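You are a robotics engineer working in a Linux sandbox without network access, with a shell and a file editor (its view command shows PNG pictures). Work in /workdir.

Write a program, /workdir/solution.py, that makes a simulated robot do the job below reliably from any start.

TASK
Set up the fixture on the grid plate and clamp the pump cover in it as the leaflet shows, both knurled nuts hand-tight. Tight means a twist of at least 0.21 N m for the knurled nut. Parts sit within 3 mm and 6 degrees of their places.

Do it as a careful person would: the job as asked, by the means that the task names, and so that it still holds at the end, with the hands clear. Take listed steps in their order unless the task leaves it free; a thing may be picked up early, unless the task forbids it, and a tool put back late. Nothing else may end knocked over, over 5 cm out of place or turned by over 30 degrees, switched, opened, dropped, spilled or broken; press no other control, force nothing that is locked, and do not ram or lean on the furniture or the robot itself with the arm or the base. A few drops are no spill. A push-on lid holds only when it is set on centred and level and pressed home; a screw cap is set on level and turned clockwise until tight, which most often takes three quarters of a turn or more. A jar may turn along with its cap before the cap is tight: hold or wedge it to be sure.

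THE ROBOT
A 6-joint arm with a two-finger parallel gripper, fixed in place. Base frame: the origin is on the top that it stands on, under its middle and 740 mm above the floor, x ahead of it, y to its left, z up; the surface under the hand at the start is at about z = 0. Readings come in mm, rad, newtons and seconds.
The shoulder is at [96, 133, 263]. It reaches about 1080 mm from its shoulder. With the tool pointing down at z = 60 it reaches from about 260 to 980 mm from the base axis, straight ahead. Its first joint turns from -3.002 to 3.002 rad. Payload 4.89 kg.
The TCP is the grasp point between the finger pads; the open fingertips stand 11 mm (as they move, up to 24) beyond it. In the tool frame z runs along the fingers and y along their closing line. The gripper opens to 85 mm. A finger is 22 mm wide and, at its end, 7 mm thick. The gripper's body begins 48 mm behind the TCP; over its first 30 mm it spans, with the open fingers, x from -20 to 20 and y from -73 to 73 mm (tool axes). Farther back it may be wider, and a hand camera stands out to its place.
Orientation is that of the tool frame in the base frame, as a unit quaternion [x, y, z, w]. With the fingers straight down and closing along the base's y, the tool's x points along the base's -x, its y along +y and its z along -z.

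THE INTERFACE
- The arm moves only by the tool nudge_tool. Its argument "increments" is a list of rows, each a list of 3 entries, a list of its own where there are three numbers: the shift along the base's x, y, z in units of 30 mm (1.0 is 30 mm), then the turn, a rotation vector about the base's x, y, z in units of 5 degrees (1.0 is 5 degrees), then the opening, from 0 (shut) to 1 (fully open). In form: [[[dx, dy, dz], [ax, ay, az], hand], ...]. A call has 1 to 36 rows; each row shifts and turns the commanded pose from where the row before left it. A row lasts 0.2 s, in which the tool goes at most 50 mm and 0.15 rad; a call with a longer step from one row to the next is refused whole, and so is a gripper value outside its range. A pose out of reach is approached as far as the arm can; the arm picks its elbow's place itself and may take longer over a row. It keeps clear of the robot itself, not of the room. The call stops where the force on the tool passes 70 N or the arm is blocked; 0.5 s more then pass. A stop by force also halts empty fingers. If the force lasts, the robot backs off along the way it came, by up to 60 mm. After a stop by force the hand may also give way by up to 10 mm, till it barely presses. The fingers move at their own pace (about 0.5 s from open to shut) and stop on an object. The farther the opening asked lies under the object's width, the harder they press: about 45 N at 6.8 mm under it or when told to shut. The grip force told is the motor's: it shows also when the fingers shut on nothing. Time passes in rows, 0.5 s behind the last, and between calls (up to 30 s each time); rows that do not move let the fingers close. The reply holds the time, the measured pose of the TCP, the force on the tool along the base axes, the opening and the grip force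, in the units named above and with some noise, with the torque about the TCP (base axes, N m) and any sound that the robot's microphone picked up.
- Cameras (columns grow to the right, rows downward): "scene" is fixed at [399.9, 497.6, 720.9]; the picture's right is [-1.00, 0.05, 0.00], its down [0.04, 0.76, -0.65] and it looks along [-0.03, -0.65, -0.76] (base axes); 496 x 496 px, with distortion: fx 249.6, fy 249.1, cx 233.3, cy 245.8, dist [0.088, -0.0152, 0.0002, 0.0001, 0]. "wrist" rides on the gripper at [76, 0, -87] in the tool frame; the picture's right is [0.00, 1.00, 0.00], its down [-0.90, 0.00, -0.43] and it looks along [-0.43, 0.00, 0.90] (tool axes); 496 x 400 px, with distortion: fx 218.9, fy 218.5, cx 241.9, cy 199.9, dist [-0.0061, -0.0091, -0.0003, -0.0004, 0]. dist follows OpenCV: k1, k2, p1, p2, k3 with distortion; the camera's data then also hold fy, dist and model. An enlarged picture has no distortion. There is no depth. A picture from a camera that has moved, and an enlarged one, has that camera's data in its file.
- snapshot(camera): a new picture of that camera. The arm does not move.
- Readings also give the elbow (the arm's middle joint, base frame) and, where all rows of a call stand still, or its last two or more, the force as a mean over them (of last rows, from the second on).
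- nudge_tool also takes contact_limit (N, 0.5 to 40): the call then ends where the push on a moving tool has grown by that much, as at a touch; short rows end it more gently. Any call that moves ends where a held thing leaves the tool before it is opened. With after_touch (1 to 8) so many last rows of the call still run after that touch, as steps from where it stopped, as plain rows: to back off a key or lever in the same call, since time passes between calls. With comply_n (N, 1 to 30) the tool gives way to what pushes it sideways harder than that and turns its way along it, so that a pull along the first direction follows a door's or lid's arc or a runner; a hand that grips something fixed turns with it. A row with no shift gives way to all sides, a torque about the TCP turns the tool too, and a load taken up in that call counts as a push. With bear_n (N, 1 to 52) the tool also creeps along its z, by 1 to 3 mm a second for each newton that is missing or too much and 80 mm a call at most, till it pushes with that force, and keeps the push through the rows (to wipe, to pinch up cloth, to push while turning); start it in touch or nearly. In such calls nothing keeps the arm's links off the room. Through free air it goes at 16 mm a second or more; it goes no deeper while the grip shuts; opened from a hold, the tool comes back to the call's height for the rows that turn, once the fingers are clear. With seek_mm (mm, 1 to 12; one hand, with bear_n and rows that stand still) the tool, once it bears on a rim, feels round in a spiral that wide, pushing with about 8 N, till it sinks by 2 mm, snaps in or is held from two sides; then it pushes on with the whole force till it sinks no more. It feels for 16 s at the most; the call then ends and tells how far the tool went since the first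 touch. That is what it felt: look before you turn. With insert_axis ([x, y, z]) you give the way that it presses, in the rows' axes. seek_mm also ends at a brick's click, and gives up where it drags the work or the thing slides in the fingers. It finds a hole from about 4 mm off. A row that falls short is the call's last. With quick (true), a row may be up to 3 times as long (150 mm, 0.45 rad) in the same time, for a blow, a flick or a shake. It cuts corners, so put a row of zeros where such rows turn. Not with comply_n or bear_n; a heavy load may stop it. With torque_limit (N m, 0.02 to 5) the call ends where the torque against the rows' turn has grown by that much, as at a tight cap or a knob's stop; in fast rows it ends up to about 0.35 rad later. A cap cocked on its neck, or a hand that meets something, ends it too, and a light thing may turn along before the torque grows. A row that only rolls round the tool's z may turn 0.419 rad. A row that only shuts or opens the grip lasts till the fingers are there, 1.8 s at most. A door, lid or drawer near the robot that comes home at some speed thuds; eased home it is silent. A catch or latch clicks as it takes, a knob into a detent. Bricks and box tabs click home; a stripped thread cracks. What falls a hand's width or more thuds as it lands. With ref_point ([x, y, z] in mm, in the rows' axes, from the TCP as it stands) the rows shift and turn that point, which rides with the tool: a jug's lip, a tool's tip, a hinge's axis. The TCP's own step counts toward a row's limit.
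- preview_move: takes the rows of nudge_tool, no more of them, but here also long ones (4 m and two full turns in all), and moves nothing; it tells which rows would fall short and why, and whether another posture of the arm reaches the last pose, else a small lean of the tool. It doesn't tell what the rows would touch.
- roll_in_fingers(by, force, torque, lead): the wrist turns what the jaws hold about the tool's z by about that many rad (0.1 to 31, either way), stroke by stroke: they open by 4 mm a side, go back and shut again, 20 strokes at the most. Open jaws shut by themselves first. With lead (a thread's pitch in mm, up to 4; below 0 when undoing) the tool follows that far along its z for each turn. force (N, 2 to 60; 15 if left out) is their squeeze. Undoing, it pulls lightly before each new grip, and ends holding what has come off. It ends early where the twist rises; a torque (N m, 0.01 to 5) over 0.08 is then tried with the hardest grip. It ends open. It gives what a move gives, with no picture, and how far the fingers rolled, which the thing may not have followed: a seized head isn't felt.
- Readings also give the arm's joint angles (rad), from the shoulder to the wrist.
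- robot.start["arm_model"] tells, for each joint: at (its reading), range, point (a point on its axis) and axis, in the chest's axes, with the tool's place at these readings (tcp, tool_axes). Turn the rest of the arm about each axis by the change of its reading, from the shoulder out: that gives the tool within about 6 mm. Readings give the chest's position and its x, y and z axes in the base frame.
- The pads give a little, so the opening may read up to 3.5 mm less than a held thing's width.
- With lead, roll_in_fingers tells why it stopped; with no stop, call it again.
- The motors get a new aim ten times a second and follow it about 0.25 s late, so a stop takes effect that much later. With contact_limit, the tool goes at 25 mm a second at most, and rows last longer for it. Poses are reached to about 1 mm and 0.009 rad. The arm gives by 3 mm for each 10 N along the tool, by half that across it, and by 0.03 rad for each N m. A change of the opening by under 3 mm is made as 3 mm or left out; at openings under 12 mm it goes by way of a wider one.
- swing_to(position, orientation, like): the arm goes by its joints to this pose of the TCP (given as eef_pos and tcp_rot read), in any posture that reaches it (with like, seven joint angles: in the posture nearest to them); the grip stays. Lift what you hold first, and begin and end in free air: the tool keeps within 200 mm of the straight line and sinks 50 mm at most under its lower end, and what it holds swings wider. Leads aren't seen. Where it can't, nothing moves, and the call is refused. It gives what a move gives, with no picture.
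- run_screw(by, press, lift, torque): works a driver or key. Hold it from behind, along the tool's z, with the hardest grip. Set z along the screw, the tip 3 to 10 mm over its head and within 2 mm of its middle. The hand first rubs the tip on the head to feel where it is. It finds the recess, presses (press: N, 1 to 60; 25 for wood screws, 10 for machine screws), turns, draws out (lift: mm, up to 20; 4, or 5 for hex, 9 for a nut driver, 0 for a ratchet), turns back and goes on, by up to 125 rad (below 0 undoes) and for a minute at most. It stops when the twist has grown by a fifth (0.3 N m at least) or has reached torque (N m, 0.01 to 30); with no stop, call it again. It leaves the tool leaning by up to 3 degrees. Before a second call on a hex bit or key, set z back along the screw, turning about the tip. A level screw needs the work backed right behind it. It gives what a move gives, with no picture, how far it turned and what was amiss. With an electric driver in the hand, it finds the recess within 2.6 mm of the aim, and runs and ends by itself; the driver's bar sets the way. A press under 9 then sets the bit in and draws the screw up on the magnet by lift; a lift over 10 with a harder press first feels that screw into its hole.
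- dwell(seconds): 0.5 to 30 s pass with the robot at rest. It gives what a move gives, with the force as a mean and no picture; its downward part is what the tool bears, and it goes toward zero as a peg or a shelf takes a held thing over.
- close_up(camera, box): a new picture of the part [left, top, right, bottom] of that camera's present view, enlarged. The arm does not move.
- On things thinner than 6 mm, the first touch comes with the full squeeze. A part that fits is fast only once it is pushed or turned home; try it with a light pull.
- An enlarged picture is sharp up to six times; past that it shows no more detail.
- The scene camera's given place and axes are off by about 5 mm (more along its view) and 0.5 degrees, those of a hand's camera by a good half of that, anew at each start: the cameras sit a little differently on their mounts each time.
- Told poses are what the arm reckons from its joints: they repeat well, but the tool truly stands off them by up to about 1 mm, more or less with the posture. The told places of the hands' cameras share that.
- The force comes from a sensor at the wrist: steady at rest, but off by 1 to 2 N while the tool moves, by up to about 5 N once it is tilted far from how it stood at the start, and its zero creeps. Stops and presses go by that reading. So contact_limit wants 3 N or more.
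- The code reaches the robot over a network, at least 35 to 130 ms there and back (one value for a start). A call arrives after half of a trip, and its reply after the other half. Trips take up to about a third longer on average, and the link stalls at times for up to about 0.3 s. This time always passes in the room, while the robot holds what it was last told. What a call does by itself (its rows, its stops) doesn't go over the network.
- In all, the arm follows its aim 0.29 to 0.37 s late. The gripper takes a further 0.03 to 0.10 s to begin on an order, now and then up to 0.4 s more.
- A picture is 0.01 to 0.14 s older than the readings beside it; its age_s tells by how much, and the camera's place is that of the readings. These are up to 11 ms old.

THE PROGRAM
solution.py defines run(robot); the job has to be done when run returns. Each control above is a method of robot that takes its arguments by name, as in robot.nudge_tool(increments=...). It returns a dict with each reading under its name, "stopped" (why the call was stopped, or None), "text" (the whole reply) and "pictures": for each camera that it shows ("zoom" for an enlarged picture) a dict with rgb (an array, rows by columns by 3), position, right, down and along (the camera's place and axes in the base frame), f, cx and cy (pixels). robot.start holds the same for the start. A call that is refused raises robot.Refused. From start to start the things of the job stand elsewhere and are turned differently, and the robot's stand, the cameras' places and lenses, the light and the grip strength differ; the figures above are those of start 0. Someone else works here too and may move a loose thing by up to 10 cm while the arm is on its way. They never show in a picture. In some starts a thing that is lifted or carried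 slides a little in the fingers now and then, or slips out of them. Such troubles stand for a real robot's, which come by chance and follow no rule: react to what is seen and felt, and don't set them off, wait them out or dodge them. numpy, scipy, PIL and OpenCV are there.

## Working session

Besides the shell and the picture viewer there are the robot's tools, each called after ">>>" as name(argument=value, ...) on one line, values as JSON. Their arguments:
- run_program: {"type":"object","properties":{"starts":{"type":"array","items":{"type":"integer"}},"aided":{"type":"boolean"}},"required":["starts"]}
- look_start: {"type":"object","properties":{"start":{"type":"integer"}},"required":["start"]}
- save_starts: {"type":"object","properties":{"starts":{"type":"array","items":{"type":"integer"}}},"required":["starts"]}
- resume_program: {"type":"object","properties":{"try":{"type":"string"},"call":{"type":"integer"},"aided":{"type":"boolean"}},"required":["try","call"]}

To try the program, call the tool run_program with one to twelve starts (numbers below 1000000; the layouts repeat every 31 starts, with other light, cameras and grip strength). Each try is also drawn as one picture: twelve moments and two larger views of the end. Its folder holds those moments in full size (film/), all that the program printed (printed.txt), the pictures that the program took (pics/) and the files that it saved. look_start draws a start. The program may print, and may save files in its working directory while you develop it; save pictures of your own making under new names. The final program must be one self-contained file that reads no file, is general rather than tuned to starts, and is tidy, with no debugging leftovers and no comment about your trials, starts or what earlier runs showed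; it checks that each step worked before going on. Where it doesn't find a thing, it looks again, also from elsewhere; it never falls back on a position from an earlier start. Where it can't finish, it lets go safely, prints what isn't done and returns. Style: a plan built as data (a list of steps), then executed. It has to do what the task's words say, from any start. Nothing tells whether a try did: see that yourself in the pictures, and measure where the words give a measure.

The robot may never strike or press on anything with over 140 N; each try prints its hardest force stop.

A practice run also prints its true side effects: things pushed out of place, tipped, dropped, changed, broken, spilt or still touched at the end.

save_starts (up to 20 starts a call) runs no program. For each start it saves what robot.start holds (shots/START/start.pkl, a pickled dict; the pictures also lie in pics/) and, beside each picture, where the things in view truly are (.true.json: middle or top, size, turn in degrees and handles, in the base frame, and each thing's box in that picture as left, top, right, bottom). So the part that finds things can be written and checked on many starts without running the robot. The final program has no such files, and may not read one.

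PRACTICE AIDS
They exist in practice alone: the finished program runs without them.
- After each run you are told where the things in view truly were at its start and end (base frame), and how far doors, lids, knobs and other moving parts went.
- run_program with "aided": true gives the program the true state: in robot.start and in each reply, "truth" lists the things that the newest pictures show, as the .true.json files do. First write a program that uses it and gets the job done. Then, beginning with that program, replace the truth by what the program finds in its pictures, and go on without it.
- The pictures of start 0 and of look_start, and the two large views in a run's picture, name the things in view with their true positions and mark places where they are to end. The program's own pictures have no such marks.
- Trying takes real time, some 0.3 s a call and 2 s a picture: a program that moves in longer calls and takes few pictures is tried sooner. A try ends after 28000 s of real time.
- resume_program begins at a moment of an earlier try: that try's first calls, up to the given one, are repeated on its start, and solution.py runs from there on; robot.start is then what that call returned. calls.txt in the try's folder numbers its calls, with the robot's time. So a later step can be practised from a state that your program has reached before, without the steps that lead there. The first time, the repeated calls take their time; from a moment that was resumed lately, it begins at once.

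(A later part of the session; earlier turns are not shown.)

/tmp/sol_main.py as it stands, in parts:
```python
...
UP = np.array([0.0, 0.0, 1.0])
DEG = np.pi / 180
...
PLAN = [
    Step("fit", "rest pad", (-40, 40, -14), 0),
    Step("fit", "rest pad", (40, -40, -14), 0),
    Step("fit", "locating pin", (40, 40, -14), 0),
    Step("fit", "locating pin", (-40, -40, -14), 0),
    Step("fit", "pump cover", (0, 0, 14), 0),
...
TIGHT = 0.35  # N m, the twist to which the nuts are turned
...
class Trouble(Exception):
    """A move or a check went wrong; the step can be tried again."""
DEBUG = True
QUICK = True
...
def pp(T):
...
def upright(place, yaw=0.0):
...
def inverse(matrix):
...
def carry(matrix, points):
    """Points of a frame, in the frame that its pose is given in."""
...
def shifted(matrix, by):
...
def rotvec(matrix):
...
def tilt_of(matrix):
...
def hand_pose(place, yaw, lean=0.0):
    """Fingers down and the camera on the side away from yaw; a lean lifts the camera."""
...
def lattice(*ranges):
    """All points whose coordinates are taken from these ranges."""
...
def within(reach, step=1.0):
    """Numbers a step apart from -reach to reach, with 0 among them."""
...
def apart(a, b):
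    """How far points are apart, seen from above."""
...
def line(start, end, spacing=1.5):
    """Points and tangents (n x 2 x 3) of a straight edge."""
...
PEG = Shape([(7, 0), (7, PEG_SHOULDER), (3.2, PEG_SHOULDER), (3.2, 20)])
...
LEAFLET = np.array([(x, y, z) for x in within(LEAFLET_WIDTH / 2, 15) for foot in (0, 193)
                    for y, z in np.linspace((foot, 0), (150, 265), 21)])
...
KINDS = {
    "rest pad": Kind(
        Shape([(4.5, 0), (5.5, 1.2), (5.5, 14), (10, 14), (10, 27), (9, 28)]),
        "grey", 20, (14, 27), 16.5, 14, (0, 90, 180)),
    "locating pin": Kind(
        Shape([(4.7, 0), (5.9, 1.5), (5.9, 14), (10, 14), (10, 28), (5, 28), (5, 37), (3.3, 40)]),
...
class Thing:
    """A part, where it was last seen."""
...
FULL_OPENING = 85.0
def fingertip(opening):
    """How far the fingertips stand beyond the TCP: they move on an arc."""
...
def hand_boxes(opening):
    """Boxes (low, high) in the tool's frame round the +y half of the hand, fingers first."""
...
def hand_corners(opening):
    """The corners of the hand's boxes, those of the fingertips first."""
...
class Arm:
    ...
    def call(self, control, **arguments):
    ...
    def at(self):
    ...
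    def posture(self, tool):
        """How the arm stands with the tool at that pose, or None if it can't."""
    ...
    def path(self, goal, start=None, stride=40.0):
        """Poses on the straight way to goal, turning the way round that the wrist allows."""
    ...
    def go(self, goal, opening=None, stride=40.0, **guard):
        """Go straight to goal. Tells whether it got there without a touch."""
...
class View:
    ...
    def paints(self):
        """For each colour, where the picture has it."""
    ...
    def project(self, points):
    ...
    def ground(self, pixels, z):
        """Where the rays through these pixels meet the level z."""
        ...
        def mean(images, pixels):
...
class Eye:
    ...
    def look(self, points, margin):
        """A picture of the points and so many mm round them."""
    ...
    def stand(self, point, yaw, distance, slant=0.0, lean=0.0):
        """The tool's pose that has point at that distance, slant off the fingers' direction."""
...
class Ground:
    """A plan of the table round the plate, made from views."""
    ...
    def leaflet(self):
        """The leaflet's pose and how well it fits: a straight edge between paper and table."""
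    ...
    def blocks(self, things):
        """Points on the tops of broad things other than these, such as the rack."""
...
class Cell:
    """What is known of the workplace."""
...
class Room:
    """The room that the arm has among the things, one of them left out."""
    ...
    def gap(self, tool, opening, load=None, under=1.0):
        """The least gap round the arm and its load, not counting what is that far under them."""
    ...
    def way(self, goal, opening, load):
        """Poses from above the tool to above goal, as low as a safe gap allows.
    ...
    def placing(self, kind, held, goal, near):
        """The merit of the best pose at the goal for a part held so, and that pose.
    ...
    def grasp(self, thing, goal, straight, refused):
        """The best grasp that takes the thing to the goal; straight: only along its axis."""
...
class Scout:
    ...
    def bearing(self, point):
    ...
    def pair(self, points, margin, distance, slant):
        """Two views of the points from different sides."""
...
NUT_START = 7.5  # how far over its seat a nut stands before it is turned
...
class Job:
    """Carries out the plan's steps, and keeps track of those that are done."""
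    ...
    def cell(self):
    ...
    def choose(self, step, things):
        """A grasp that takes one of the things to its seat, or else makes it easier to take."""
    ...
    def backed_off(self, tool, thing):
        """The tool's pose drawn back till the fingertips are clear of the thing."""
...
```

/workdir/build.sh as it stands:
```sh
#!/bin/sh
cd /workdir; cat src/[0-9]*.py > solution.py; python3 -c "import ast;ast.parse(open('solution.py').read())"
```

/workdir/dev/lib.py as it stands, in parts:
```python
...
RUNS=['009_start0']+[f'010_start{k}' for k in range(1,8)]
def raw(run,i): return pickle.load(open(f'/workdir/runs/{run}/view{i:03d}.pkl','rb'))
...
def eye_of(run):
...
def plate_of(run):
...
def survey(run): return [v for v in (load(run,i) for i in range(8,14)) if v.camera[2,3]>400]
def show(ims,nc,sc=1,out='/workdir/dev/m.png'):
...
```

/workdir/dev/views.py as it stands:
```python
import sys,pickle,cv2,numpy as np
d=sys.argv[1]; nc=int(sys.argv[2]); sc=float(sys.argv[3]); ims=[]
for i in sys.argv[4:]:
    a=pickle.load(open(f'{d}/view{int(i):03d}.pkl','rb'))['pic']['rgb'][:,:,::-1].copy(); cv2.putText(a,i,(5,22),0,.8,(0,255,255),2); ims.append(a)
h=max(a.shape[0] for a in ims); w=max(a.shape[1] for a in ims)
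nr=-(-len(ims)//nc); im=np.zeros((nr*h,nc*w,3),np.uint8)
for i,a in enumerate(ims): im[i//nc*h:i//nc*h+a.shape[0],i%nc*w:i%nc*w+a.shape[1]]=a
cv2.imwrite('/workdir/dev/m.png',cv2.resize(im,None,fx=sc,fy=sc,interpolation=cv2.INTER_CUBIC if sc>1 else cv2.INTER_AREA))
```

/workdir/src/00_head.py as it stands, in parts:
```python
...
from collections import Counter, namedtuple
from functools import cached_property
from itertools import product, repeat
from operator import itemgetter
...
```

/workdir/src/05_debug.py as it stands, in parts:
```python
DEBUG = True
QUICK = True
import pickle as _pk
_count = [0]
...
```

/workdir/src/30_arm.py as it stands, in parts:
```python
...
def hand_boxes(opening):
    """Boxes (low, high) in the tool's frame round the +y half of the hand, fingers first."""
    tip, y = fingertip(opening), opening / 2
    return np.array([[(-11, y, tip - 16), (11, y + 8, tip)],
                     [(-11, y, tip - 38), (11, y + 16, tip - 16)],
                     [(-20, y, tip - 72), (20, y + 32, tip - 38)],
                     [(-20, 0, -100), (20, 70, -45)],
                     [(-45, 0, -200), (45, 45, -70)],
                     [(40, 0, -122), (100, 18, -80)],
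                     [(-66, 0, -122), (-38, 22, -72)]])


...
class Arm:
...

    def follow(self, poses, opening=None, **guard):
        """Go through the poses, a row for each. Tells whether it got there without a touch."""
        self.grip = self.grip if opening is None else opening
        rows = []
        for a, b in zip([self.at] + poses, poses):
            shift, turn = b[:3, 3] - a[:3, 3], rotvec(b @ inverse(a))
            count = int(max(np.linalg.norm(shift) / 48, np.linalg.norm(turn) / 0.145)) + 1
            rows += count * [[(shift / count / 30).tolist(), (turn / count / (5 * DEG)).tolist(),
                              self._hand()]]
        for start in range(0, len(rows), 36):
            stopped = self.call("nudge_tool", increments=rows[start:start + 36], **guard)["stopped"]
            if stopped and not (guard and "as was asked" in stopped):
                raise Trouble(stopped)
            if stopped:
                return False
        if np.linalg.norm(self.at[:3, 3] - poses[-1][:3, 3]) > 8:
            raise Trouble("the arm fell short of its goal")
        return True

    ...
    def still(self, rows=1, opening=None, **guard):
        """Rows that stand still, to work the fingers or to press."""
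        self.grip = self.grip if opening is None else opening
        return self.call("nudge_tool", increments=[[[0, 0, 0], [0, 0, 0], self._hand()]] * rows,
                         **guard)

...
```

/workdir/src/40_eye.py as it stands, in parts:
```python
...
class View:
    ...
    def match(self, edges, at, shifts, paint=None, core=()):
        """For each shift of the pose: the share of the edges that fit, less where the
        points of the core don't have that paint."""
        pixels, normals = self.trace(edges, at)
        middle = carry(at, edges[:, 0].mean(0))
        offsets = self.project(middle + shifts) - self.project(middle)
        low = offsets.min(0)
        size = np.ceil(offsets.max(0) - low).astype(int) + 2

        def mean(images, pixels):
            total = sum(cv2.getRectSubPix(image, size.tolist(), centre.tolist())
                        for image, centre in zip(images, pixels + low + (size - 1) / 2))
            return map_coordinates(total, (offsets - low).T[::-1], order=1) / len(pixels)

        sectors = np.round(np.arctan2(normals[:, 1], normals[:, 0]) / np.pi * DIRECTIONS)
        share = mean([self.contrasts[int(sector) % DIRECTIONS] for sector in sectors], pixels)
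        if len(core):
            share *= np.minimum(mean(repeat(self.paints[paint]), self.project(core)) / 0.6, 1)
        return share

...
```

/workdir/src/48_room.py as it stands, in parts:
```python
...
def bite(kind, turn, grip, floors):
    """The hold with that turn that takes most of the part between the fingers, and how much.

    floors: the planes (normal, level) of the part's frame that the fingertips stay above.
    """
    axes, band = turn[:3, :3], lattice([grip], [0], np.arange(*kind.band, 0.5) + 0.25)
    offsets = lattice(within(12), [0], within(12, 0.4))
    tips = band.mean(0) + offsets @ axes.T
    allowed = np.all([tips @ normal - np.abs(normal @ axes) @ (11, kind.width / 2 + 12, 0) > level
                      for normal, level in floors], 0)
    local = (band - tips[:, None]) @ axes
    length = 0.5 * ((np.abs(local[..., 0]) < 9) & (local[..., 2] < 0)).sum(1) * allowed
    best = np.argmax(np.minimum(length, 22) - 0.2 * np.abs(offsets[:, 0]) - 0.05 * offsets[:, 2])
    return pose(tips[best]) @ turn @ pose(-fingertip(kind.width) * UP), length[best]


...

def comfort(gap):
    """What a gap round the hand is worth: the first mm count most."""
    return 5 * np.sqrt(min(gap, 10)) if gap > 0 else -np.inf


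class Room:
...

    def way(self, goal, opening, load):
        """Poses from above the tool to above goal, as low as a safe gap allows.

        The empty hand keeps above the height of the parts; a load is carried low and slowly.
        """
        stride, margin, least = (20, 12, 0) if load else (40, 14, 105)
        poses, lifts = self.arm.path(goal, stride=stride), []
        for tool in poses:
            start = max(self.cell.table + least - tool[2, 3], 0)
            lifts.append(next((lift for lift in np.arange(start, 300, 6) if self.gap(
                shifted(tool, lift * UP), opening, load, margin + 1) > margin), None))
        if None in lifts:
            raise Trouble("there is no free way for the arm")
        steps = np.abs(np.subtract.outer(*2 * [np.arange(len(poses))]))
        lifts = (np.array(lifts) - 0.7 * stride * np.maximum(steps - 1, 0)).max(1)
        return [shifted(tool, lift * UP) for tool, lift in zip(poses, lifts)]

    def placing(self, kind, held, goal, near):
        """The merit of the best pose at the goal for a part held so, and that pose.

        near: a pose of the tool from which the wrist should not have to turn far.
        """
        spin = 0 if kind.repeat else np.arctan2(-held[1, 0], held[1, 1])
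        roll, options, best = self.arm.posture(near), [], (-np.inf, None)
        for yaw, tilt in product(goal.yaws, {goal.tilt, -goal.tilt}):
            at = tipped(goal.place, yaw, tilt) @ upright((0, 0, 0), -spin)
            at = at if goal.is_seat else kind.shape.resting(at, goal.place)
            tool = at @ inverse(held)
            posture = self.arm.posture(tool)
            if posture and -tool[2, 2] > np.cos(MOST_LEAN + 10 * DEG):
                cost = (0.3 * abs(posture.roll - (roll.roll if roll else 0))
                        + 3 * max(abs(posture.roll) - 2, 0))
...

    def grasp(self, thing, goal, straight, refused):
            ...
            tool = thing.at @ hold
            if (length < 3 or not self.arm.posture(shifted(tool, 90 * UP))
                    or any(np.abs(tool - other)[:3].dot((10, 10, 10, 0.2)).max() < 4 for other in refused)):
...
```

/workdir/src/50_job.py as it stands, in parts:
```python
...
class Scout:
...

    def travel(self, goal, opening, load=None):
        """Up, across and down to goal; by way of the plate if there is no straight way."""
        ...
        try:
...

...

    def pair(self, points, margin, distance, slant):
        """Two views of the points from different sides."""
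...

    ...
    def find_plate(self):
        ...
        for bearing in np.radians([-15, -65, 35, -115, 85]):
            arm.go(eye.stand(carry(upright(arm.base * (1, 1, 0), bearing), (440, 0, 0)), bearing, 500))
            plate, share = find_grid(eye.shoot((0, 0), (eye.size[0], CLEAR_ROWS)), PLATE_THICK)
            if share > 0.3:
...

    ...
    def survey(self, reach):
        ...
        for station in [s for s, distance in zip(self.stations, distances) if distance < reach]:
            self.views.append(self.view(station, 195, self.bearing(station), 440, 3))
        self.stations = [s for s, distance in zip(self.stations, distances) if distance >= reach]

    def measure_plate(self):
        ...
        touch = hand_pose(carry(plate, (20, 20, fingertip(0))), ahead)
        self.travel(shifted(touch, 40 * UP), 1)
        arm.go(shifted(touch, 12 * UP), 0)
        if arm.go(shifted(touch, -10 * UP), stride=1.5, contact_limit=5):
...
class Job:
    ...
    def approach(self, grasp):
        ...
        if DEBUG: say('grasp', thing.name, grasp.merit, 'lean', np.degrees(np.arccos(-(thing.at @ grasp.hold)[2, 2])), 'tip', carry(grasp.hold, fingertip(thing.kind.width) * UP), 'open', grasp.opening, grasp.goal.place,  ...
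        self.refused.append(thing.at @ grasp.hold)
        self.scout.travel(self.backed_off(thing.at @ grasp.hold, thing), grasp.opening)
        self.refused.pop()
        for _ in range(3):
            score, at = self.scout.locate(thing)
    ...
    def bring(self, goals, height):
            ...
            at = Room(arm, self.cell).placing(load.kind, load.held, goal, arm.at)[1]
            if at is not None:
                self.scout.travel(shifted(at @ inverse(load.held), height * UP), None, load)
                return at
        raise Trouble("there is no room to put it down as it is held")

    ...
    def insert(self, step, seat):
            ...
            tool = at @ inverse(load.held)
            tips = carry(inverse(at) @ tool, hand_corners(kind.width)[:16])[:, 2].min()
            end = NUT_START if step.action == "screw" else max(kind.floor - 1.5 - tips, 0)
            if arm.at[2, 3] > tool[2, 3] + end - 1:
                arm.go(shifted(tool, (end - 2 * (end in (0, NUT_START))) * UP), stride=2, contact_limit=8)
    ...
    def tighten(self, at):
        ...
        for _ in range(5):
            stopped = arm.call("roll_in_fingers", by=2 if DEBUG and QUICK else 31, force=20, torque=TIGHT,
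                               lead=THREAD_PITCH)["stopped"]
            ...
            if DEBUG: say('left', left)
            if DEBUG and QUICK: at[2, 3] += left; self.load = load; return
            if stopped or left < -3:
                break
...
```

```bash
cd /workdir; python3 - <<'E'
import re
def sub(f,a,b,n=1):
    s=open(f).read(); assert s.count(a)>=1,(f,a); open(f,'w').write(s.replace(a,b) if n==0 else s.replace(a,b,n))
open('dev/ed.py','w').write('''def sub(f,a,b,n=1):
    import glob
    f=glob.glob('/workdir/src/'+f+'*')[0]
    s=open(f).read(); assert s.count(a)>=1,(f,a); assert n==0 or s.count(a)==1,(f,a,'many'); open(f,'w').write(s.replace(a,b))
def between(f,a,b,new):
    import glob
    f=glob.glob('/workdir/src/'+f+'*')[0]
    s=open(f).read(); i=s.index(a); j=s.index(b,i+1) if b else len(s); open(f,'w').write(s[:i]+new+s[j:])
''')
exec(open('dev/ed.py').read())
sub('05','QUICK = True\n','')
sub('50','by=2 if DEBUG and QUICK else 31, force=20, torque=TIGHT,','by=31, force=20, torque=TIGHT,')
sub('50',"            if DEBUG and QUICK: at[2, 3] += left; self.load = load; return\n",'')
between('30','    def follow(self','        for start in range(0, len(rows)','''    def _row(self, start, end, count=1):
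        """A row that goes one of count equal steps from one pose to another."""
        shift, turn = end[:3, 3] - start[:3, 3], rotvec(end @ inverse(start))
        return [(shift / count / 30).tolist(), (turn / count / (5 * DEG)).tolist(),
                float(np.clip(self.grip / FULL_OPENING, 0, 1))]

    def allows(self, poses):
        """Whether the arm can go through the poses without meeting the robot or its cameras."""
        poses = poses[::1 + len(poses) // 35] + poses[-1:]
        rows = [self._row(a, b) for a, b in zip([self.at] + poses, poses)]
        return "fall short" not in self.robot.preview_move(increments=rows)["text"]

    def follow(self, poses, opening=None, **guard):
        """Go through the poses, a row for each. Tells whether it got there without a touch."""
        self.grip = self.grip if opening is None else opening
        rows = []
        for a, b in zip([self.at] + poses, poses):
            count = 1 + int(max(np.linalg.norm((b - a)[:3, 3]) / 48,
                                np.linalg.norm(rotvec(b @ inverse(a))) / 0.145))
            rows += count * [self._row(a, b, count)]
''')
between('30','        return self.call("nudge_tool", increments=[[[0, 0, 0]',None,'''        return self.call("nudge_tool", increments=[self._row(self.at, self.at)] * rows, **guard)


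''')
between('48','    def way(self','        steps = np.abs','''    def way(self, start, goal, opening, load):
        """Poses from above start to above goal, as low as a safe gap allows; none if it can't.

        The empty hand keeps above the height of the parts; a load is carried low and slowly.
        """
        stride, margin, least = (20, 12, 0) if load else (40, 14, 105)
        poses, lifts = self.arm.path(goal, start, stride), []
        for tool in poses:
            low = max(self.cell.table + least - tool[2, 3], 0)
            lifts.append(next((lift for lift in np.arange(low, 300, 6) if self.gap(
                shifted(tool, lift * UP), opening, load, margin + 1) > margin), None))
            if lifts[-1] is None:
                return []
''')
between('50','    def travel(self','    def pair(self','''    def route(self, goal, opening, load=None):
        """Poses from above the tool to above goal, if need be by way of the plate; or none."""
        arm, room, hub = self.arm, Room(self.arm, self.cell), self.cell.plate[:3, 3] + 220 * UP
        for stops in ([arm.at, goal], [arm.at, hand_pose(hub, self.bearing(hub)), goal]):
            legs = [room.way(a, b, opening, load) for a, b in zip(stops, stops[1:])]
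            if all(legs) and arm.allows(sum(legs, []) + [goal]):
                return sum(legs, [])
        return []

    def travel(self, goal, opening=None, load=None):
        """Up, across and down to goal. Tells whether there was a way."""
        arm = self.arm
        poses = self.route(goal, max(opening or 0, arm.opening), load)
        if poses:
            if poses[0][2, 3] > arm.at[2, 3] + 1:
                arm.go(poses[0], stride=15 if load else 40)
            arm.follow(poses[1:], opening)
            if poses[-1][2, 3] > goal[2, 3] + 1:
                arm.go(goal, stride=20)
        return bool(poses)

    def view(self, points, margin, yaw, distance, slant):
        """A view of the points from about that side, distance and slant."""
        room, middle = Room(self.arm, self.cell), np.atleast_2d(points).mean(0)
        options = product((0, 0.25, 0.6), within(165, 15) * DEG, within(40, 10) * DEG)
        tools = (self.eye.stand(middle, yaw + turn, distance * (1 + farther), slant * DEG, lean)
                 for farther, turn, lean in sorted(options, key=lambda o: np.abs(o) @ (2, 1, 2)))
        free = (tool for tool in tools if room.gap(tool, FULL_OPENING, under=20) > 20
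                and abs(self.arm.posture(tool).roll) < 2.7)
        for tool in islice(free, 0, 60, 5):
            if self.travel(tool, FULL_OPENING):
                return self.eye.look(points, margin)
        raise Trouble("there is no place to look from")

''')
sub('00','from itertools import product, repeat','from itertools import islice, product')
sub('00','from functools','from contextlib import suppress\nfrom functools')
sub('40','repeat(self.paints[paint])','[self.paints[paint]] * len(core)')
sub('50','''            arm.go(eye.stand(carry(upright(arm.base * (1, 1, 0), bearing), (440, 0, 0)), bearing, 500))
''','''            tool = eye.stand(carry(upright(arm.base * (1, 1, 0), bearing), (440, 0, 0)), bearing, 500)
            if not arm.allows(arm.path(tool)):
                continue
            arm.go(tool)
''')
sub('50','''            self.views.append(self.view(station, 195, self.bearing(station), 440, 3))
''','''            with suppress(Trouble):
                self.views.append(self.view(station, 195, self.bearing(station), 440, 3))
''')
sub('50','''        self.travel(shifted(touch, 40 * UP), 1)
''','''        if not self.travel(shifted(touch, 40 * UP), 1):
            raise Trouble("there is no free way to the plate")
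''')
sub('50','''        self.refused.append(thing.at @ grasp.hold)
        self.scout.travel(self.backed_off(thing.at @ grasp.hold, thing), grasp.opening)
        self.refused.pop()
''','''        if not self.scout.travel(self.backed_off(thing.at @ grasp.hold, thing), grasp.opening):
            self.refused.append(thing.at @ grasp.hold)
            return False
''')
sub('50','''            if at is not None:
                self.scout.travel(shifted(at @ inverse(load.held), height * UP), None, load)
                return at
''','''            if at is not None and self.scout.travel(shifted(at @ inverse(load.held), height * UP),
                                                    load=load):
                return at
''')
E
sh build.sh
```

```text
(no output)
```

>>> run_program(starts=[1], aided=true)

```text
start 1: the program ran to its end; ended at 928 s after 845 calls; force stops 0; side effects: none; picture: runs/013_start1/film.png
truly, at the start (base frame, mm): rest pad middle [552.0, -580.0, 14.0], turned -74.0 degrees; rest pad middle [269.0, -590.0, 14.0], turned -72.0 degrees; locating pin middle [507.0, -615.0, 20.0], turned -93.0 degrees; locating pin middle [384.0, -837.0, 20.0], turned 143.0 degrees; heel post middle [530.0, -744.0, 26.0], turned -99.0 degrees; heel post middle [427.0, -388.0, 26.0], turned -10.0 degrees; datum ball middle [617.0, -525.0, 25.0], turned 42.0 degrees; pump cover middle [285.0, -129.0, 17.0], turned 97.0 degrees; clamp strap middle [635.0, -355.0, 6.0], turned -23.0 degrees; thick washer middle [480.0, -535.0, 17.0], turned 90.0 degrees; clamp strap middle [518.0, -111.0, 6.0], turned -2.0 degrees; thick washer middle [480.0, -485.0, 17.0], turned 90.0 degrees; knurled nut middle [480.0, -414.0, 9.0], turned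 9.0 degrees; knurled nut middle [471.0, -284.0, 9.0], turned 42.0 degrees; leaflet middle [95.0, -442.0, 133.0], turned 77.0 degrees
truly, at the end (base frame, mm): rest pad middle [487.0, 16.0, 10.0], turned -15.0 degrees; rest pad middle [310.0, -440.0, 22.0], turned -65.0 degrees; locating pin middle [507.0, -615.0, 20.0], turned -93.0 degrees; locating pin middle [384.0, -837.0, 20.0], turned 143.0 degrees; heel post middle [530.0, -744.0, 26.0], turned -99.0 degrees; heel post middle [427.0, -388.0, 26.0], turned -10.0 degrees; datum ball middle [617.0, -525.0, 25.0], turned 42.0 degrees; pump cover middle [285.0, -129.0, 17.0], turned 97.0 degrees; clamp strap middle [635.0, -355.0, 6.0], turned -23.0 degrees; thick washer middle [486.0, -531.0, 16.0], turned 103.0 degrees; clamp strap middle [518.0, -111.0, 6.0], turned -2.0 degrees; thick washer middle [480.0, -485.0, 17.0], turned 90.0 degrees; knurled nut middle [480.0, -414.0, 9.0], turned 9.0 degrees; knurled nut middle [471.0, -284.0, 9.0], turned 42.0 degrees
solution.py:1533: RuntimeWarning: invalid value encountered in arccos
  if DEBUG: say('grasp', thing.name, grasp.merit, 'lean', np.degrees(np.arccos(-(thing.at @ grasp.hold)[2, 2])), 'tip', carry(grasp.hold, fingertip(thing.kind.width) * UP), 'open', grasp.opening, grasp.goal.place, grasp.goal.tilt / DEG)
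rest pad: stopped in row 5: the held thing left the tool; the commanded pose is now the measured one
rest pad: stopped in row 6: the held thing left the tool; the commanded pose is now the measured one
rest pad: stopped in row 6: the held thing left the tool; the commanded pose is now the measured one
rest pad: stopped in row 1: the held thing left the tool; the commanded pose is now the measured one
Not done: fit the rest pad at (40, -40)
Not done: fit the locating pin at (40, 40)
Not done: fit the locating pin at (-40, -40)
Not done: fit the pump cover at (0, 0)
Not done: fit the heel post at (-120, 0)
Not done: fit the heel post at (120, 0)
Not done: fit the clamp strap at (-86, 0)
Not done: fit the clamp strap at (86, 0)
Not done: fit the thick washer at (-80, 0)
Not done: fit the thick washer at (80, 0)
Not done: screw the knurled nut at (-80, 0)
Not done: screw the knurled nut at (80, 0)
Not done: fit the datum ball at (120, -40)
```

```bash
cd /workdir; grep -v "^      " runs/013_start1/log.txt | cut -c1-190 | head -120
```

```text
grid 0.87 [349.18, -399.3, 22.0, 0.0, 0.0, 90.0]
leaflet [189.18, -467.3, 0.0, 0.0, 0.0, 78.0] 1.0
calibrated [349.49, -400.19, 21.76, 0.0, 0.0, 89.98] 0.99 [-0.99, 0.11, 2.34, 0.03, -0.04, -0.01]
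label [0.37, 19.56]
sighting clamp strap 0.99 [516.88, -110.96, 5.76] 0.0 
    truth [518.0, -111.0, 6.0] -2.0 0 err [-1.12, 0.04, -0.24] tilt 0.0
sighting clamp strap 0.98 [633.51, -354.41, 5.76] 0.0 
    truth [635.0, -355.0, 6.0] -23.0 0 err [-1.49, 0.59, -0.24] tilt 0.0
sighting pump cover 0.98 [284.59, -128.62, 16.76] 0.0 
    truth [285.0, -129.0, 17.0] 97.0 0 err [-0.41, 0.38, -0.24] tilt 0.0
sighting rest pad 0.97 [551.92, -579.96, 13.76] 0.0 
    truth [552.0, -580.0, 14.0] -74.0 0 err [-0.08, 0.04, -0.24] tilt 0.0
sighting thick washer 0.97 [479.49, -484.52, 16.76] 0.0 doubtful
  inspect 19 [('rest pad', 0.46, 0), ('thick washer', 0.94, 0), ('knurled nut', 0.3, 0), ('datum ball', 0.38, 0)]
    truth [480.0, -485.0, 17.0] 90.0 0 err [-0.18, -0.13, -0.24] tilt 0.0
sighting thick washer 0.97 [482.16, -536.55, 6.94] 0.02 doubtful
  inspect 21 [('rest pad', 0.46, 0), ('thick washer', 0.95, 0), ('knurled nut', 0.3, 0), ('datum ball', 0.35, 0)]
    truth [480.0, -535.0, 17.0] 90.0 0 err [-0.15, -0.3, -0.24] tilt 0.0
sighting knurled nut 0.97 [479.29, -414.34, 8.76] 0.0 
    truth [480.0, -414.0, 9.0] 9.0 0 err [-0.71, -0.34, -0.24] tilt 0.0
sighting knurled nut 0.96 [470.66, -284.03, 8.76] 0.0 
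    truth [471.0, -284.0, 9.0] 42.0 0 err [-0.34, -0.03, -0.24] tilt 0.0
sighting rest pad 0.95 [268.29, -590.14, 13.76] 0.0 
    truth [269.0, -590.0, 14.0] -72.0 0 err [-0.71, -0.14, -0.24] tilt 0.0
sighting heel post 0.94 [426.78, -387.92, 25.26] 0.0 
    truth [427.0, -388.0, 26.0] -10.0 0 err [-0.22, 0.08, -0.74] tilt 0.0
sighting locating pin 0.89 [507.22, -615.08, 19.76] 0.0 
    truth [507.0, -615.0, 20.0] -93.0 0 err [0.22, -0.08, -0.24] tilt 0.0
sighting locating pin 0.85 [383.96, -837.44, 19.76] 0.0 
    truth [384.0, -837.0, 20.0] 143.0 0 err [-0.04, -0.44, -0.24] tilt 0.0
sighting heel post 0.84 [530.64, -743.73, 25.26] 0.0 
    truth [530.0, -744.0, 26.0] -99.0 0 err [0.64, 0.27, -0.74] tilt 0.0
sighting datum ball 0.83 [616.77, -525.04, 24.75] 0.0 doubtful
  inspect 23 [('datum ball', 0.86, 0)]
    truth [617.0, -525.0, 25.0] 42.0 0 err [-0.86, -0.32, -0.25] tilt 0.0
===== rest pad (-40, 40, -14) 90.7
grasp rest pad 38.89 lean nan tip [0.0, 0.0, 16.9] open 34.0 [309.48, -440.18, 7.76] 0.0
locate rest pad 25 0.98 [-0.26, -0.05, 0.17]
    truth [269.0, -590.0, 14.0] -72.0 0 err [-0.98, -0.17, -0.07] tilt 0.06
locate rest pad 26 0.86 [-0.39, -0.99, 0.2]
    truth [269.0, -591.0, 14.0] -72.0 1 err [-1.35, -0.2, 0.13] tilt 0.08
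in hand 27 0.83 was 0.84 [-0.12, -0.04, 0.19] [0.05, 0.03, 0.0]
    truth [310.0, -440.0, 45.0] -65.0 1 err [-1.48, -0.71, -0.39] tilt 0.21
depth [0.72, 0.54, 0.31] end 0
locate rest pad 28 0.92 [-0.2, -0.29, 0.08]
    truth [310.0, -440.0, 22.0] -65.0 0 err [-0.72, -0.46, -0.16] tilt 0.05
===== rest pad (40, -40, -14) 114.1
grasp rest pad 38.74 lean 0.0 tip [0.0, 0.0, 16.9] open 34.0 [389.5, -360.2, 7.76] 0.0
locate rest pad 29 0.98 [-0.59, -0.37, 0.18]
    truth [552.0, -580.0, 14.0] -74.0 0 err [-0.69, -0.32, -0.06] tilt 0.08
locate rest pad 30 0.86 [-0.23, 0.31, 0.15]
    truth [552.0, -580.0, 14.0] -74.0 0 err [-0.93, -0.01, 0.09] tilt 0.12
TROUBLE stopped in row 5: the held thing left the tool; the commanded pose is now the measured one
locate rest pad 31 0.88 [0.47, -0.1, -0.02]
    truth [310.0, -440.0, 22.0] -65.0 0 err [-0.25, -0.56, -0.18] tilt 0.05
===== rest pad (40, -40, -14) 130.8
sighting rest pad 0.81 [516.79, -528.07, 10.05] 99.06 doubtful
  inspect 34 [('rest pad', 0.86, 90)]
    truth [517.0, -528.0, 10.0] -151.0 90 err [-0.68, -0.01, -0.24] tilt 90.0
grasp rest pad 32.69 lean 0.0 tip [0.4, -0.0, 20.5] open 27.38 [577.49, -232.19, -0.24] 90.0
locate rest pad 36 0.89 [0.3, -0.55, 0.24]
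    truth [517.0, -528.0, 10.0] -151.0 90 err [-0.36, -0.55, -0.01] tilt 90.04
locate rest pad 37 0.9 [-0.63, 0.01, 0.16]
    truth [516.0, -528.0, 10.0] -151.0 90 err [-0.01, -0.55, 0.14] tilt 90.07
TROUBLE stopped in row 6: the held thing left the tool; the commanded pose is now the measured one
locate rest pad 38 0.9 [0.44, -0.3, -0.01]
    truth [310.0, -440.0, 22.0] -65.0 0 err [-0.28, -0.76, -0.17] tilt 0.05
===== rest pad (40, -40, -14) 160.0
sighting rest pad 0.93 [513.46, -449.05, 13.76] 180.0 doubtful
  inspect 41 [('rest pad', 0.9, 180)]
    truth [514.0, -449.0, 14.0] 131.0 180 err [-0.55, -0.07, -0.24] tilt 180.0
grasp rest pad 4.51 lean 50.0 tip [0.93, -0.93, 17.69] open 34.0 [577.49, -232.19, -0.24] 90.0
locate rest pad 43 0.81 [0.07, -0.46, 0.12]
    truth [514.0, -449.0, 14.0] 131.0 180 err [-0.48, -0.54, -0.12] tilt 179.97
locate rest pad 44 0.46 [-0.41, -1.71, -0.04]
    truth [514.0, -450.0, 14.0] 130.0 180 err [-0.88, -1.25, -0.16] tilt 179.97
===== rest pad (40, -40, -14) 192.4
grasp rest pad 39.02 lean 0.0 tip [0.4, 0.0, 20.5] open 34.0 [661.49, -152.19, -0.24] 90.0
locate rest pad 45 0.84 [-0.57, 0.9, 0.08]
    truth [577.0, -231.0, 10.0] 138.0 90 err [-0.02, -0.34, -0.16] tilt 90.0
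locate rest pad 46 0.77 [0.28, 0.03, 0.11]
    truth [577.0, -231.0, 10.0] 138.0 90 err [0.19, -0.25, -0.05] tilt 89.99
===== rest pad (40, -40, -14) 211.1
grasp rest pad 39.03 lean 0.0 tip [0.4, 0.0, 20.5] open 34.0 [577.49, -232.19, -0.24] 90.0
locate rest pad 47 0.82 [-0.56, 0.26, 0.18]
    truth [661.0, -152.0, 10.0] 148.0 90 err [-0.02, 0.04, -0.06] tilt 89.99
locate rest pad 48 0.69 [-0.05, -0.27, 0.04]
    truth [661.0, -152.0, 10.0] 149.0 90 err [-0.14, -0.18, -0.02] tilt 90.01
===== rest pad (40, -40, -14) 227.8
grasp rest pad 39.02 lean 0.0 tip [0.4, 0.0, 20.5] open 34.0 [661.49, -152.19, -0.24] 90.0
locate rest pad 49 0.84 [1.19, -0.95, 0.16]
    truth [579.0, -233.0, 10.0] 139.0 90 err [-0.3, -0.16, -0.08] tilt 89.99
locate rest pad 50 0.73 [0.03, 0.19, 0.15]
    truth [579.0, -233.0, 10.0] 139.0 90 err [-0.26, 0.02, 0.08] tilt 89.94
===== rest pad (40, -40, -14) 244.7
grasp rest pad 39.03 lean 0.0 tip [0.4, 0.0, 20.5] open 34.0 [577.49, -232.19, -0.24] 90.0
locate rest pad 51 0.82 [-1.99, 1.14, 0.21]
    truth [660.0, -151.0, 10.0] 149.0 90 err [-0.54, -0.03, -0.02] tilt 89.98
locate rest pad 52 0.83 [-0.09, 0.06, 0.17]
    truth [660.0, -151.0, 10.0] 149.0 90 err [-0.63, 0.03, 0.15] tilt 89.97
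locate rest pad 53 0.74 [-0.41, 0.19, 0.05]
    truth [659.0, -151.0, 10.0] 149.0 90 err [-0.24, 0.35, 0.2] tilt 89.93
===== rest pad (40, -40, -14) 261.2
grasp rest pad 39.02 lean 0.0 tip [0.4, 0.0, 20.5] open 34.0 [661.49, -152.19, -0.24] 90.0
locate rest pad 54 0.84 [1.63, -1.12, 0.18]
    truth [579.0, -234.0, 10.0] 138.0 90 err [0.33, 0.5, -0.06] tilt 89.99
locate rest pad 55 0.72 [-0.19, -0.18, 0.12]
    truth [579.0, -233.0, 10.0] 137.0 90 err [0.07, -0.62, 0.07] tilt 89.99
===== rest pad (40, -40, -14) 279.2
grasp rest pad 39.03 lean 0.0 tip [0.4, 0.0, 20.5] open 34.0 [577.49, -232.19, -0.24] 90.0
locate rest pad 56 0.82 [-2.95, 1.21, 0.21]
    truth [659.0, -151.0, 10.0] 148.0 90 err [-0.33, -0.06, -0.03] tilt 89.98
locate rest pad 57 0.82 [-0.27, -0.21, 0.15]
    truth [659.0, -151.0, 10.0] 148.0 90 err [-0.59, -0.28, 0.13] tilt 89.98
locate rest pad 58 0.73 [-0.24, 0.18, -0.02]
    truth [658.0, -151.0, 10.0] 148.0 90 err [-0.02, 0.02, 0.1] tilt 89.97
===== rest pad (40, -40, -14) 295.7
grasp rest pad 39.02 lean 0.0 tip [0.4, 0.0, 20.5] open 34.0 [661.49, -152.19, -0.24] 90.0
locate rest pad 59 0.84 [-0.16, 0.96, 0.09]
    truth [578.0, -231.0, 10.0] 138.0 90 err [-0.5, -0.37, -0.15] tilt 89.99
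```

```bash
cd /workdir; grep -n "left the tool" -B7 -A3 runs/013_start1/log.txt | grep -v "truth" | cut -c1-200 | head -60
```

```text
96-locate rest pad 29 0.98 [-0.59, -0.37, 0.18]
98-      > {'contact_limit': 6} 120.6 [551.2, -580.2, 41.1] [0.0, 0.1, 0.2] 34.6  
99-      >  121.9 [551.1, -580.2, 41.2] [0.0, 0.3, 0.9] 19.8  ['mean force: [-0.04, 0.28, 0.86]']
100-locate rest pad 30 0.86 [-0.23, 0.31, 0.15]
102-      >  123.0 [551.0, -580.1, 53.2] [0.0, 0.1, -0.5] 19.8  
103:      >  124.3 [506.3, -518.6, 73.3] [0.4, 0.0, -0.1] 0.0 stopped in row 5: the held thing left the tool 
104:TROUBLE stopped in row 5: the held thing left the tool; the commanded pose is now the measured one
105-      >  125.4 [506.3, -518.4, 73.3] [-0.3, -0.4, 0.4] 8.0  ['mean force: [-0.13, -0.15, 0.34]']
106-      >  127.1 [506.1, -518.2, 122.7] [0.2, -0.3, 0.1] 8.0  
107-      >  130.8 [327.1, -465.7, 191.7] [0.4, 0.2, 0.4] 85.1  
--
122-locate rest pad 36 0.89 [0.3, -0.55, 0.24]
124-      > {'contact_limit': 6} 150.3 [514.0, -521.5, 34.6] [2.2, 1.7, 2.0] 27.7  
125-      >  151.6 [513.4, -521.9, 34.5] [-0.4, -0.2, 1.8] 19.4  ['mean force: [0.3, 0.31, 2.1]']
126-locate rest pad 37 0.9 [-0.63, 0.01, 0.16]
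128-      >  152.9 [513.0, -521.5, 57.5] [0.2, 0.1, 0.0] 19.4  
129:      >  154.5 [536.0, -422.1, 50.5] [0.1, 0.1, 0.4] 0.0 stopped in row 6: the held thing left the tool 
130:TROUBLE stopped in row 6: the held thing left the tool; the commanded pose is now the measured one
131-      >  155.6 [535.8, -421.6, 50.5] [0.1, 0.1, 0.4] 8.0  ['mean force: [0.08, 0.08, 0.38]']
132-      >  157.2 [536.3, -422.1, 100.8] [0.1, 0.0, 0.6] 8.0  
133-      >  158.2 [536.4, -422.2, 104.0] [0.1, 0.1, 0.2] 8.0  
--
307-      >  334.7 [582.1, -227.6, 56.0] [-0.2, 0.1, 0.6] 34.6  
308-      > {'contact_limit': 6} 336.4 [582.1, -227.6, 33.8] [-0.1, 0.2, 0.5] 34.6  
309-      >  337.6 [582.0, -227.5, 33.8] [-0.1, 0.0, 0.7] 19.8  ['mean force: [-0.18, 0.11, 0.7]']
310-locate rest pad 64 0.76 [0.0, -0.21, 0.12]
312-      >  338.7 [581.9, -227.4, 46.1] [0.0, 0.3, -0.6] 19.8  
313:      >  340.2 [650.0, -160.9, 50.9] [-0.3, 0.0, 0.7] 0.0 stopped in row 6: the held thing left the tool 
314:TROUBLE stopped in row 6: the held thing left the tool; the commanded pose is now the measured one
315-      >  341.3 [650.0, -161.0, 51.3] [-0.2, -0.1, 0.9] 8.0  ['mean force: [-0.21, -0.02, 0.78]']
316-      >  343.1 [649.6, -161.0, 101.3] [-0.2, 0.3, 0.2] 8.0  
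317-      >  344.1 [649.6, -161.0, 104.3] [0.2, 0.5, 0.5] 8.0  
--
485-locate rest pad 90 0.83 [-0.98, 0.61, 0.09]
487-      >  521.5 [675.8, -81.5, 55.4] [-0.1, 0.7, 0.5] 34.6  
488-      > {'contact_limit': 6} 523.2 [675.3, -81.9, 34.8] [0.4, 0.3, 0.6] 34.6  
489-      >  524.5 [675.5, -81.7, 35.9] [-0.6, 0.6, 3.6] 17.9  ['mean force: [-0.41, 0.6, 2.83]']
490-locate rest pad 91 0.7 [-0.23, 0.23, 0.08]
492:      >  525.5 [675.3, -81.7, 46.2] [0.1, 0.4, 0.2] 0.0 stopped in row 1: the held thing left the tool 
493:TROUBLE stopped in row 1: the held thing left the tool; the commanded pose is now the measured one
494-      >  526.6 [675.4, -81.7, 46.3] [0.1, 0.4, 0.4] 8.0  ['mean force: [0.29, 0.44, 0.26]']
495-      >  528.2 [675.0, -81.7, 95.9] [0.3, 0.2, -0.2] 8.0  
496-      >  529.2 [674.8, -81.5, 104.3] [0.2, 0.2, -0.1] 8.0  
```

```bash
cd /workdir; cat > dev/trk.py <<'E'
import sys,pickle,glob,numpy as np
run,name=sys.argv[1],sys.argv[2]; seen=[]
for f in sorted(glob.glob(f'/workdir/runs/{run}/view*.pkl')):
    d=pickle.load(open(f,'rb'))
    for t in d['truth'] or []:
        if name in t['name'] and not any(np.linalg.norm(np.subtract(t['centre'],s))<1.5 for s in seen):
            seen.append(t['centre']); print(f[-7:-4],round(d['time']),t['name'],t['centre'],t['yaw'],t['tilt'])
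E
python3 dev/trk.py 013_start1 washer; python3 dev/views.py runs/013_start1 3 0.7 32 34 35 36 37 44; grep -v "^      " runs/013_start1/log.txt | cut -c1-190 | grep -A14 "(40, -40, -14) 5[01]" | head -50
```

```text
000 5 thick washer [480.0, -535.0, 17.0] 90.0 0
000 5 thick washer [480.0, -485.0, 17.0] 90.0 0
037 152 thick washer [486.0, -531.0, 16.0] 103.0 52
===== rest pad (40, -40, -14) 515.0
grasp rest pad 39.03 lean 0.0 tip [0.4, 0.0, 20.5] open 34.0 [633.49, -196.19, -0.24] 90.0
locate rest pad 90 0.83 [-0.98, 0.61, 0.09]
    truth [673.0, -88.0, 10.0] 154.0 90 err [-0.3, 0.33, -0.15] tilt 90.01
locate rest pad 91 0.7 [-0.23, 0.23, 0.08]
    truth [673.0, -87.0, 10.0] 154.0 90 err [-0.44, -0.49, -0.07] tilt 90.01
TROUBLE stopped in row 1: the held thing left the tool; the commanded pose is now the measured one
locate rest pad 92 0.89 [0.45, -0.31, -0.01]
    truth [310.0, -440.0, 22.0] -65.0 0 err [-0.27, -0.77, -0.17] tilt 0.05
===== rest pad (40, -40, -14) 533.1
sighting rest pad 0.79 [676.91, -83.77, 10.75] 7.78 doubtful
  inspect 95 [('rest pad', 0.86, 90)]
    truth [675.0, -89.0, 10.0] 154.0 90 err [-0.4, 0.08, -0.24] tilt 90.0
grasp rest pad 39.02 lean 0.0 tip [0.4, 0.0, 20.5] open 34.0 [597.49, -4.19, -0.24] 90.0
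locate rest pad 97 0.83 [0.14, 0.44, 0.19]
```

View /workdir/dev/m.png

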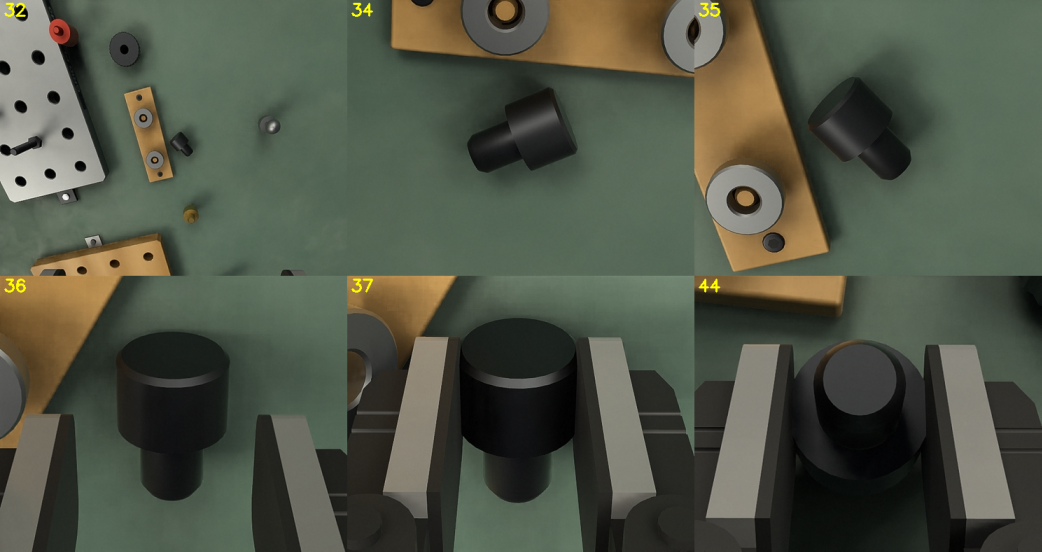

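```bash
cd /workdir; cat > dev/t3.py <<'E'
exec(open('/workdir/dev/lib.py').read())
run='013_start1'
v=load(run,37); print(pp(v.tool), v.opening)
for o in (27.7,19.4): print(o,fingertip(o))
print(carry(inverse(v.tool),[(480,-535,17)]))
ims=[]
for i in (36,37):
    v=load(run,i); im=cv2.resize(np.clip((v.rgb/255)**.6*255,0,255).astype(np.uint8),None,fx=1.2,fy=1.2)
    for b in hand_boxes(v.opening)[:3]:
        for s in (1,-1):
            P=lattice(*b.T)*(1,s,1)
            for a in range(8):
                for c in range(a):
                    if (P[a]!=P[c]).sum()==1 and P[a][0]>0 and P[c][0]>0:
                        q=(v.project(carry(v.tool,P[[a,c]]))*1.2).astype(int); cv2.line(im,tuple(q[0].tolist()),tuple(q[1].tolist()),(255,0,255),1)
    ims.append(im)
show(ims,2)
E
python3 dev/t3.py
```

```text
[513.4, -522.66, 34.4, 90.86, 155.33, 0.12] 19.4
27.7 23.844840331070117
19.4 24.34806844836794
[[  5.61 -35.19  17.35]]
```

View /workdir/dev/m.png

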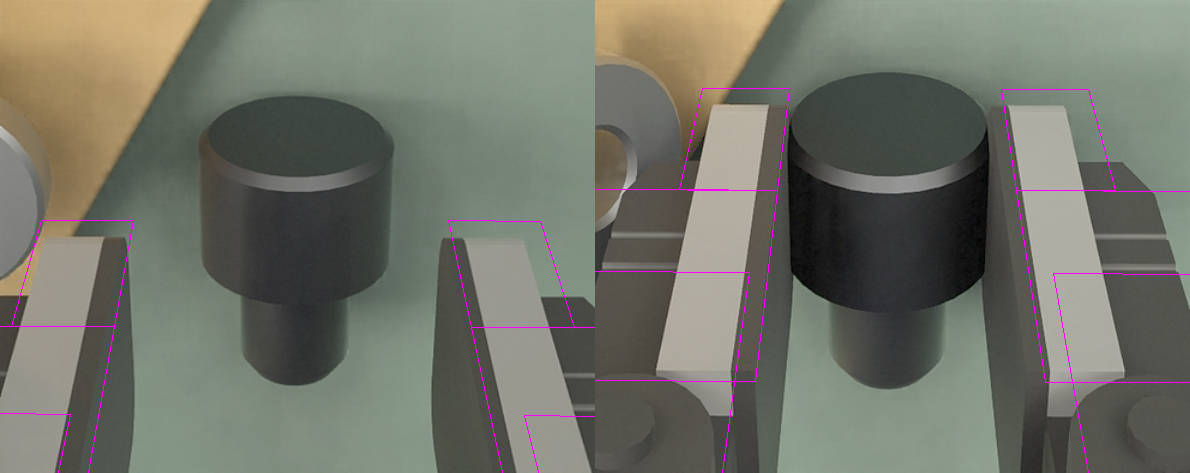

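```bash
cd /workdir; python3 - <<'E'
exec(open('dev/ed.py').read())
sub('30','''[(-11, y, tip - 16), (11, y + 8, tip)],
                     [(-11, y, tip - 38), (11, y + 16, tip - 16)],''','''[(-11, y, tip - 6), (11, y + 9, tip)],
                     [(-11, y, tip - 38), (11, y + 17, tip - 6)],''')
sub('48','''    length = 0.5 * ((np.abs(local[..., 0]) < 9) & (local[..., 2] < 0)).sum(1) * allowed
''','''    depth = np.minimum(np.minimum(-local[..., 2] / 6, (10 - np.abs(local[..., 0])) / 2), 1)
    length = 0.5 * np.maximum(depth, 0).sum(1) * allowed
''')
sub('48','''def comfort(gap):''','''def shortfall(kind, held):
    """How far the fingertips reach under the part's floor when it is held so."""
    return kind.floor - carry(inverse(held), hand_corners(kind.width)[:16])[:, 2].min()


def comfort(gap):''')
sub('48','''            tool = at @ inverse(held)
''','''            tool = shifted(at @ inverse(held), goal.is_seat * max(shortfall(kind, held), 0) * UP)
''')
sub('48','length < 3 or','length < 1.5 or')
sub('50','''            tips = carry(inverse(at) @ tool, hand_corners(kind.width)[:16])[:, 2].min()
            end = NUT_START if step.action == "screw" else max(kind.floor - 1.5 - tips, 0)
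''','''            end = NUT_START if step.action == "screw" else max(shortfall(kind, load.held) - 1.5, 0)
''')
sub('50','np.degrees(np.arccos(-(thing.at @ grasp.hold)[2, 2]))','180 - tilt_of(thing.at @ grasp.hold) / DEG')
E
cat > dev/plan.py <<'E'
exec(open('/workdir/dev/lib.py').read())
import time
def job_of(k):
    run=RUNS[k]; st=pickle.load(open(f'/workdir/shots/{k}/start.pkl','rb'))
    class R:
        start=st; Refused=Exception
        def preview_move(**k): return {'text':''}
    job=Job(R); sc=job.scout; sc.eye=eye_of(run); sc.cell=cell=Cell(plate_of(run)); sc.views=survey(run)
    seen={}
    for i in range(14):
        for t in raw(run,i)['truth'] or []:
            if t['name'] in KINDS: seen.setdefault((t['name'],tuple(t['centre'])),t)
    for (n,c),t in seen.items():
        cell.things.append(Thing(n,upright((c[0],c[1],cell.table+(14 if 'washer' in n else 0)),np.radians(t['yaw']))))
    cell.ground=Ground(sc.views,cell.plate); cell.leaflet=carry(cell.ground.leaflet()[0],LEAFLET)
    pegs=[PEG.cloud+(*t.at[:2,3],cell.table) for t in cell.things if 'washer' in t.name]
    cell.furniture=np.concatenate([cell.ground.blocks(cell.things),*pegs])
    return job
def desc(job,g):
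    at=Room(job.arm,job.cell,g.thing).placing(g.thing.kind,inverse(g.hold),g.goal,g.thing.at@g.hold)[1]
    return f"{g.thing.name[-4:]} m{g.merit:.0f} L{180-tilt_of(g.thing.at@g.hold)/DEG:.0f}/{180-tilt_of(at@g.hold)/DEG:.0f} o{g.opening-g.thing.kind.width:.0f}"+('' if g.goal.is_seat else f' ->table{g.goal.tilt/DEG:.0f}'),at
if __name__=='__main__':
  for k in map(int,sys.argv[1:]):
    job=job_of(k); out=[]; t0=time.time()
    for step in PLAN:
        seat=job.seat(step); things=sorted((t for t in job.cell.things if t.name==step.kind and t not in job.done.values()),key=lambda t:apart(t.middle,seat.place))
        try:
            g=job.choose(step,things); d,at=desc(job,g); out.append(d); g.thing.at=at if g.goal.is_seat else upright(seat.place,seat.yaws[0]); job.done[step]=g.thing
        except Trouble as e: out.append(f'{step.kind} FAIL')
    print(k,len(job.cell.things),f'{time.time()-t0:.0f}s',' | '.join(out))
E
python3 dev/plan.py 0 1 2 3 & python3 dev/plan.py 4 5 6 7; wait
```

```text
4 14 11s  pad m38 L0/0 o14 |  pad m38 L0/0 o14 |  pin m38 L0/0 o12 |  pin m39 L0/0 o14 | over m34 L10/10 o14 | post m28 L15/15 o10 | post m34 L10/10 o14 | trap m38 L0/0 o14 | trap m38 L0/0 o14 | sher m34 L0/0 o14 | sher m34 L0/0 o14 |  nut m39 L0/0 o14 |  nut m37 L5/5 o14 ->table0 | ball m32 L5/5 o14
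5 14 5s  pad m35 L5/5 o14 |  pad m39 L0/0 o14 |  pin m39 L0/0 o14 |  pin m39 L0/0 o14 | over m37 L5/5 o14 | post m28 L15/15 o11 | post m39 L0/0 o14 | trap m37 L0/0 o14 | trap m38 L0/0 o14 | sher m34 L0/0 o14 | sher m34 L0/0 o14 |  nut m39 L0/0 o14 |  nut m39 L0/0 o14 | ball m27 L15/15 o14
6 14 9s  pad m39 L0/0 o14 |  pad m38 L0/0 o14 |  pin m36 L5/5 o14 |  pin m39 L0/0 o14 | over m37 L5/5 o14 | post m39 L0/0 o14 | post m39 L0/0 o14 | trap m30 L5/5 o11 | trap m36 L0/0 o14 | sher m34 L0/0 o14 | sher m34 L0/0 o14 |  nut m39 L0/0 o14 |  nut m39 L0/0 o14 | ball m32 L5/5 o14
7 15 4s  pad m39 L0/0 o14 |  pad m39 L0/0 o14 |  pin m39 L0/0 o14 |  pin m37 L5/5 o14 | over m39 L0/0 o14 | post m36 L5/5 o14 | post m39 L0/0 o14 | trap m36 L0/0 o14 | trap m37 L0/0 o14 | sher m34 L0/0 o14 | sher m34 L0/0 o14 |  nut m39 L0/0 o14 |  nut m39 L0/0 o14 | ball m23 L20/20 o14
0 14 9s  pad m39 L0/0 o14 |  pad m34 L5/5 o13 |  pin m36 L5/5 o14 |  pin m39 L0/0 o14 | over m34 L10/10 o14 | post m39 L0/0 o14 | post m39 L0/0 o14 | trap m37 L0/0 o14 | trap m38 L0/0 o14 | sher m34 L0/0 o14 | sher m34 L0/0 o14 |  nut m39 L0/0 o14 |  nut m40 L0/0 o14 | ball m32 L5/5 o14
1 14 11s  pad m39 L0/0 o14 |  pad m39 L0/0 o14 |  pin m39 L0/0 o14 |  pin m39 L0/0 o14 | over m34 L10/10 o14 | post m23 L5/5 o6 | post m39 L0/0 o14 | trap m36 L0/0 o14 | trap m37 L0/0 o14 | sher m34 L0/0 o14 | sher m34 L0/0 o14 |  nut m39 L0/0 o14 |  nut m39 L0/0 o14 | ball m32 L5/5 o14
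2 14 8s  pad m39 L0/0 o14 |  pad m39 L0/0 o14 |  pin m33 L10/10 o14 |  pin m27 L20/20 o14 | over m24 L25/25 o14 | post m39 L0/0 o14 | post m30 L10/10 o11 | trap m36 L0/0 o14 | trap m37 L0/0 o14 | sher m34 L0/0 o14 | sher m34 L0/0 o14 |  nut m39 L0/0 o14 |  nut m39 L0/0 o14 | ball m32 L5/5 o14
3 14 9s  pad m39 L0/0 o14 |  pad m36 L0/0 o11 |  pin m39 L0/0 o14 |  pin m39 L0/0 o14 | over m31 L15/15 o14 | post m36 L5/5 o14 | post m39 L0/0 o14 | trap m37 L0/0 o14 | trap m36 L0/0 o14 | sher m34 L0/0 o14 | sher m34 L0/0 o14 |  nut m39 L0/0 o14 |  nut m39 L0/0 o14 | ball m32 L5/5 o14
```

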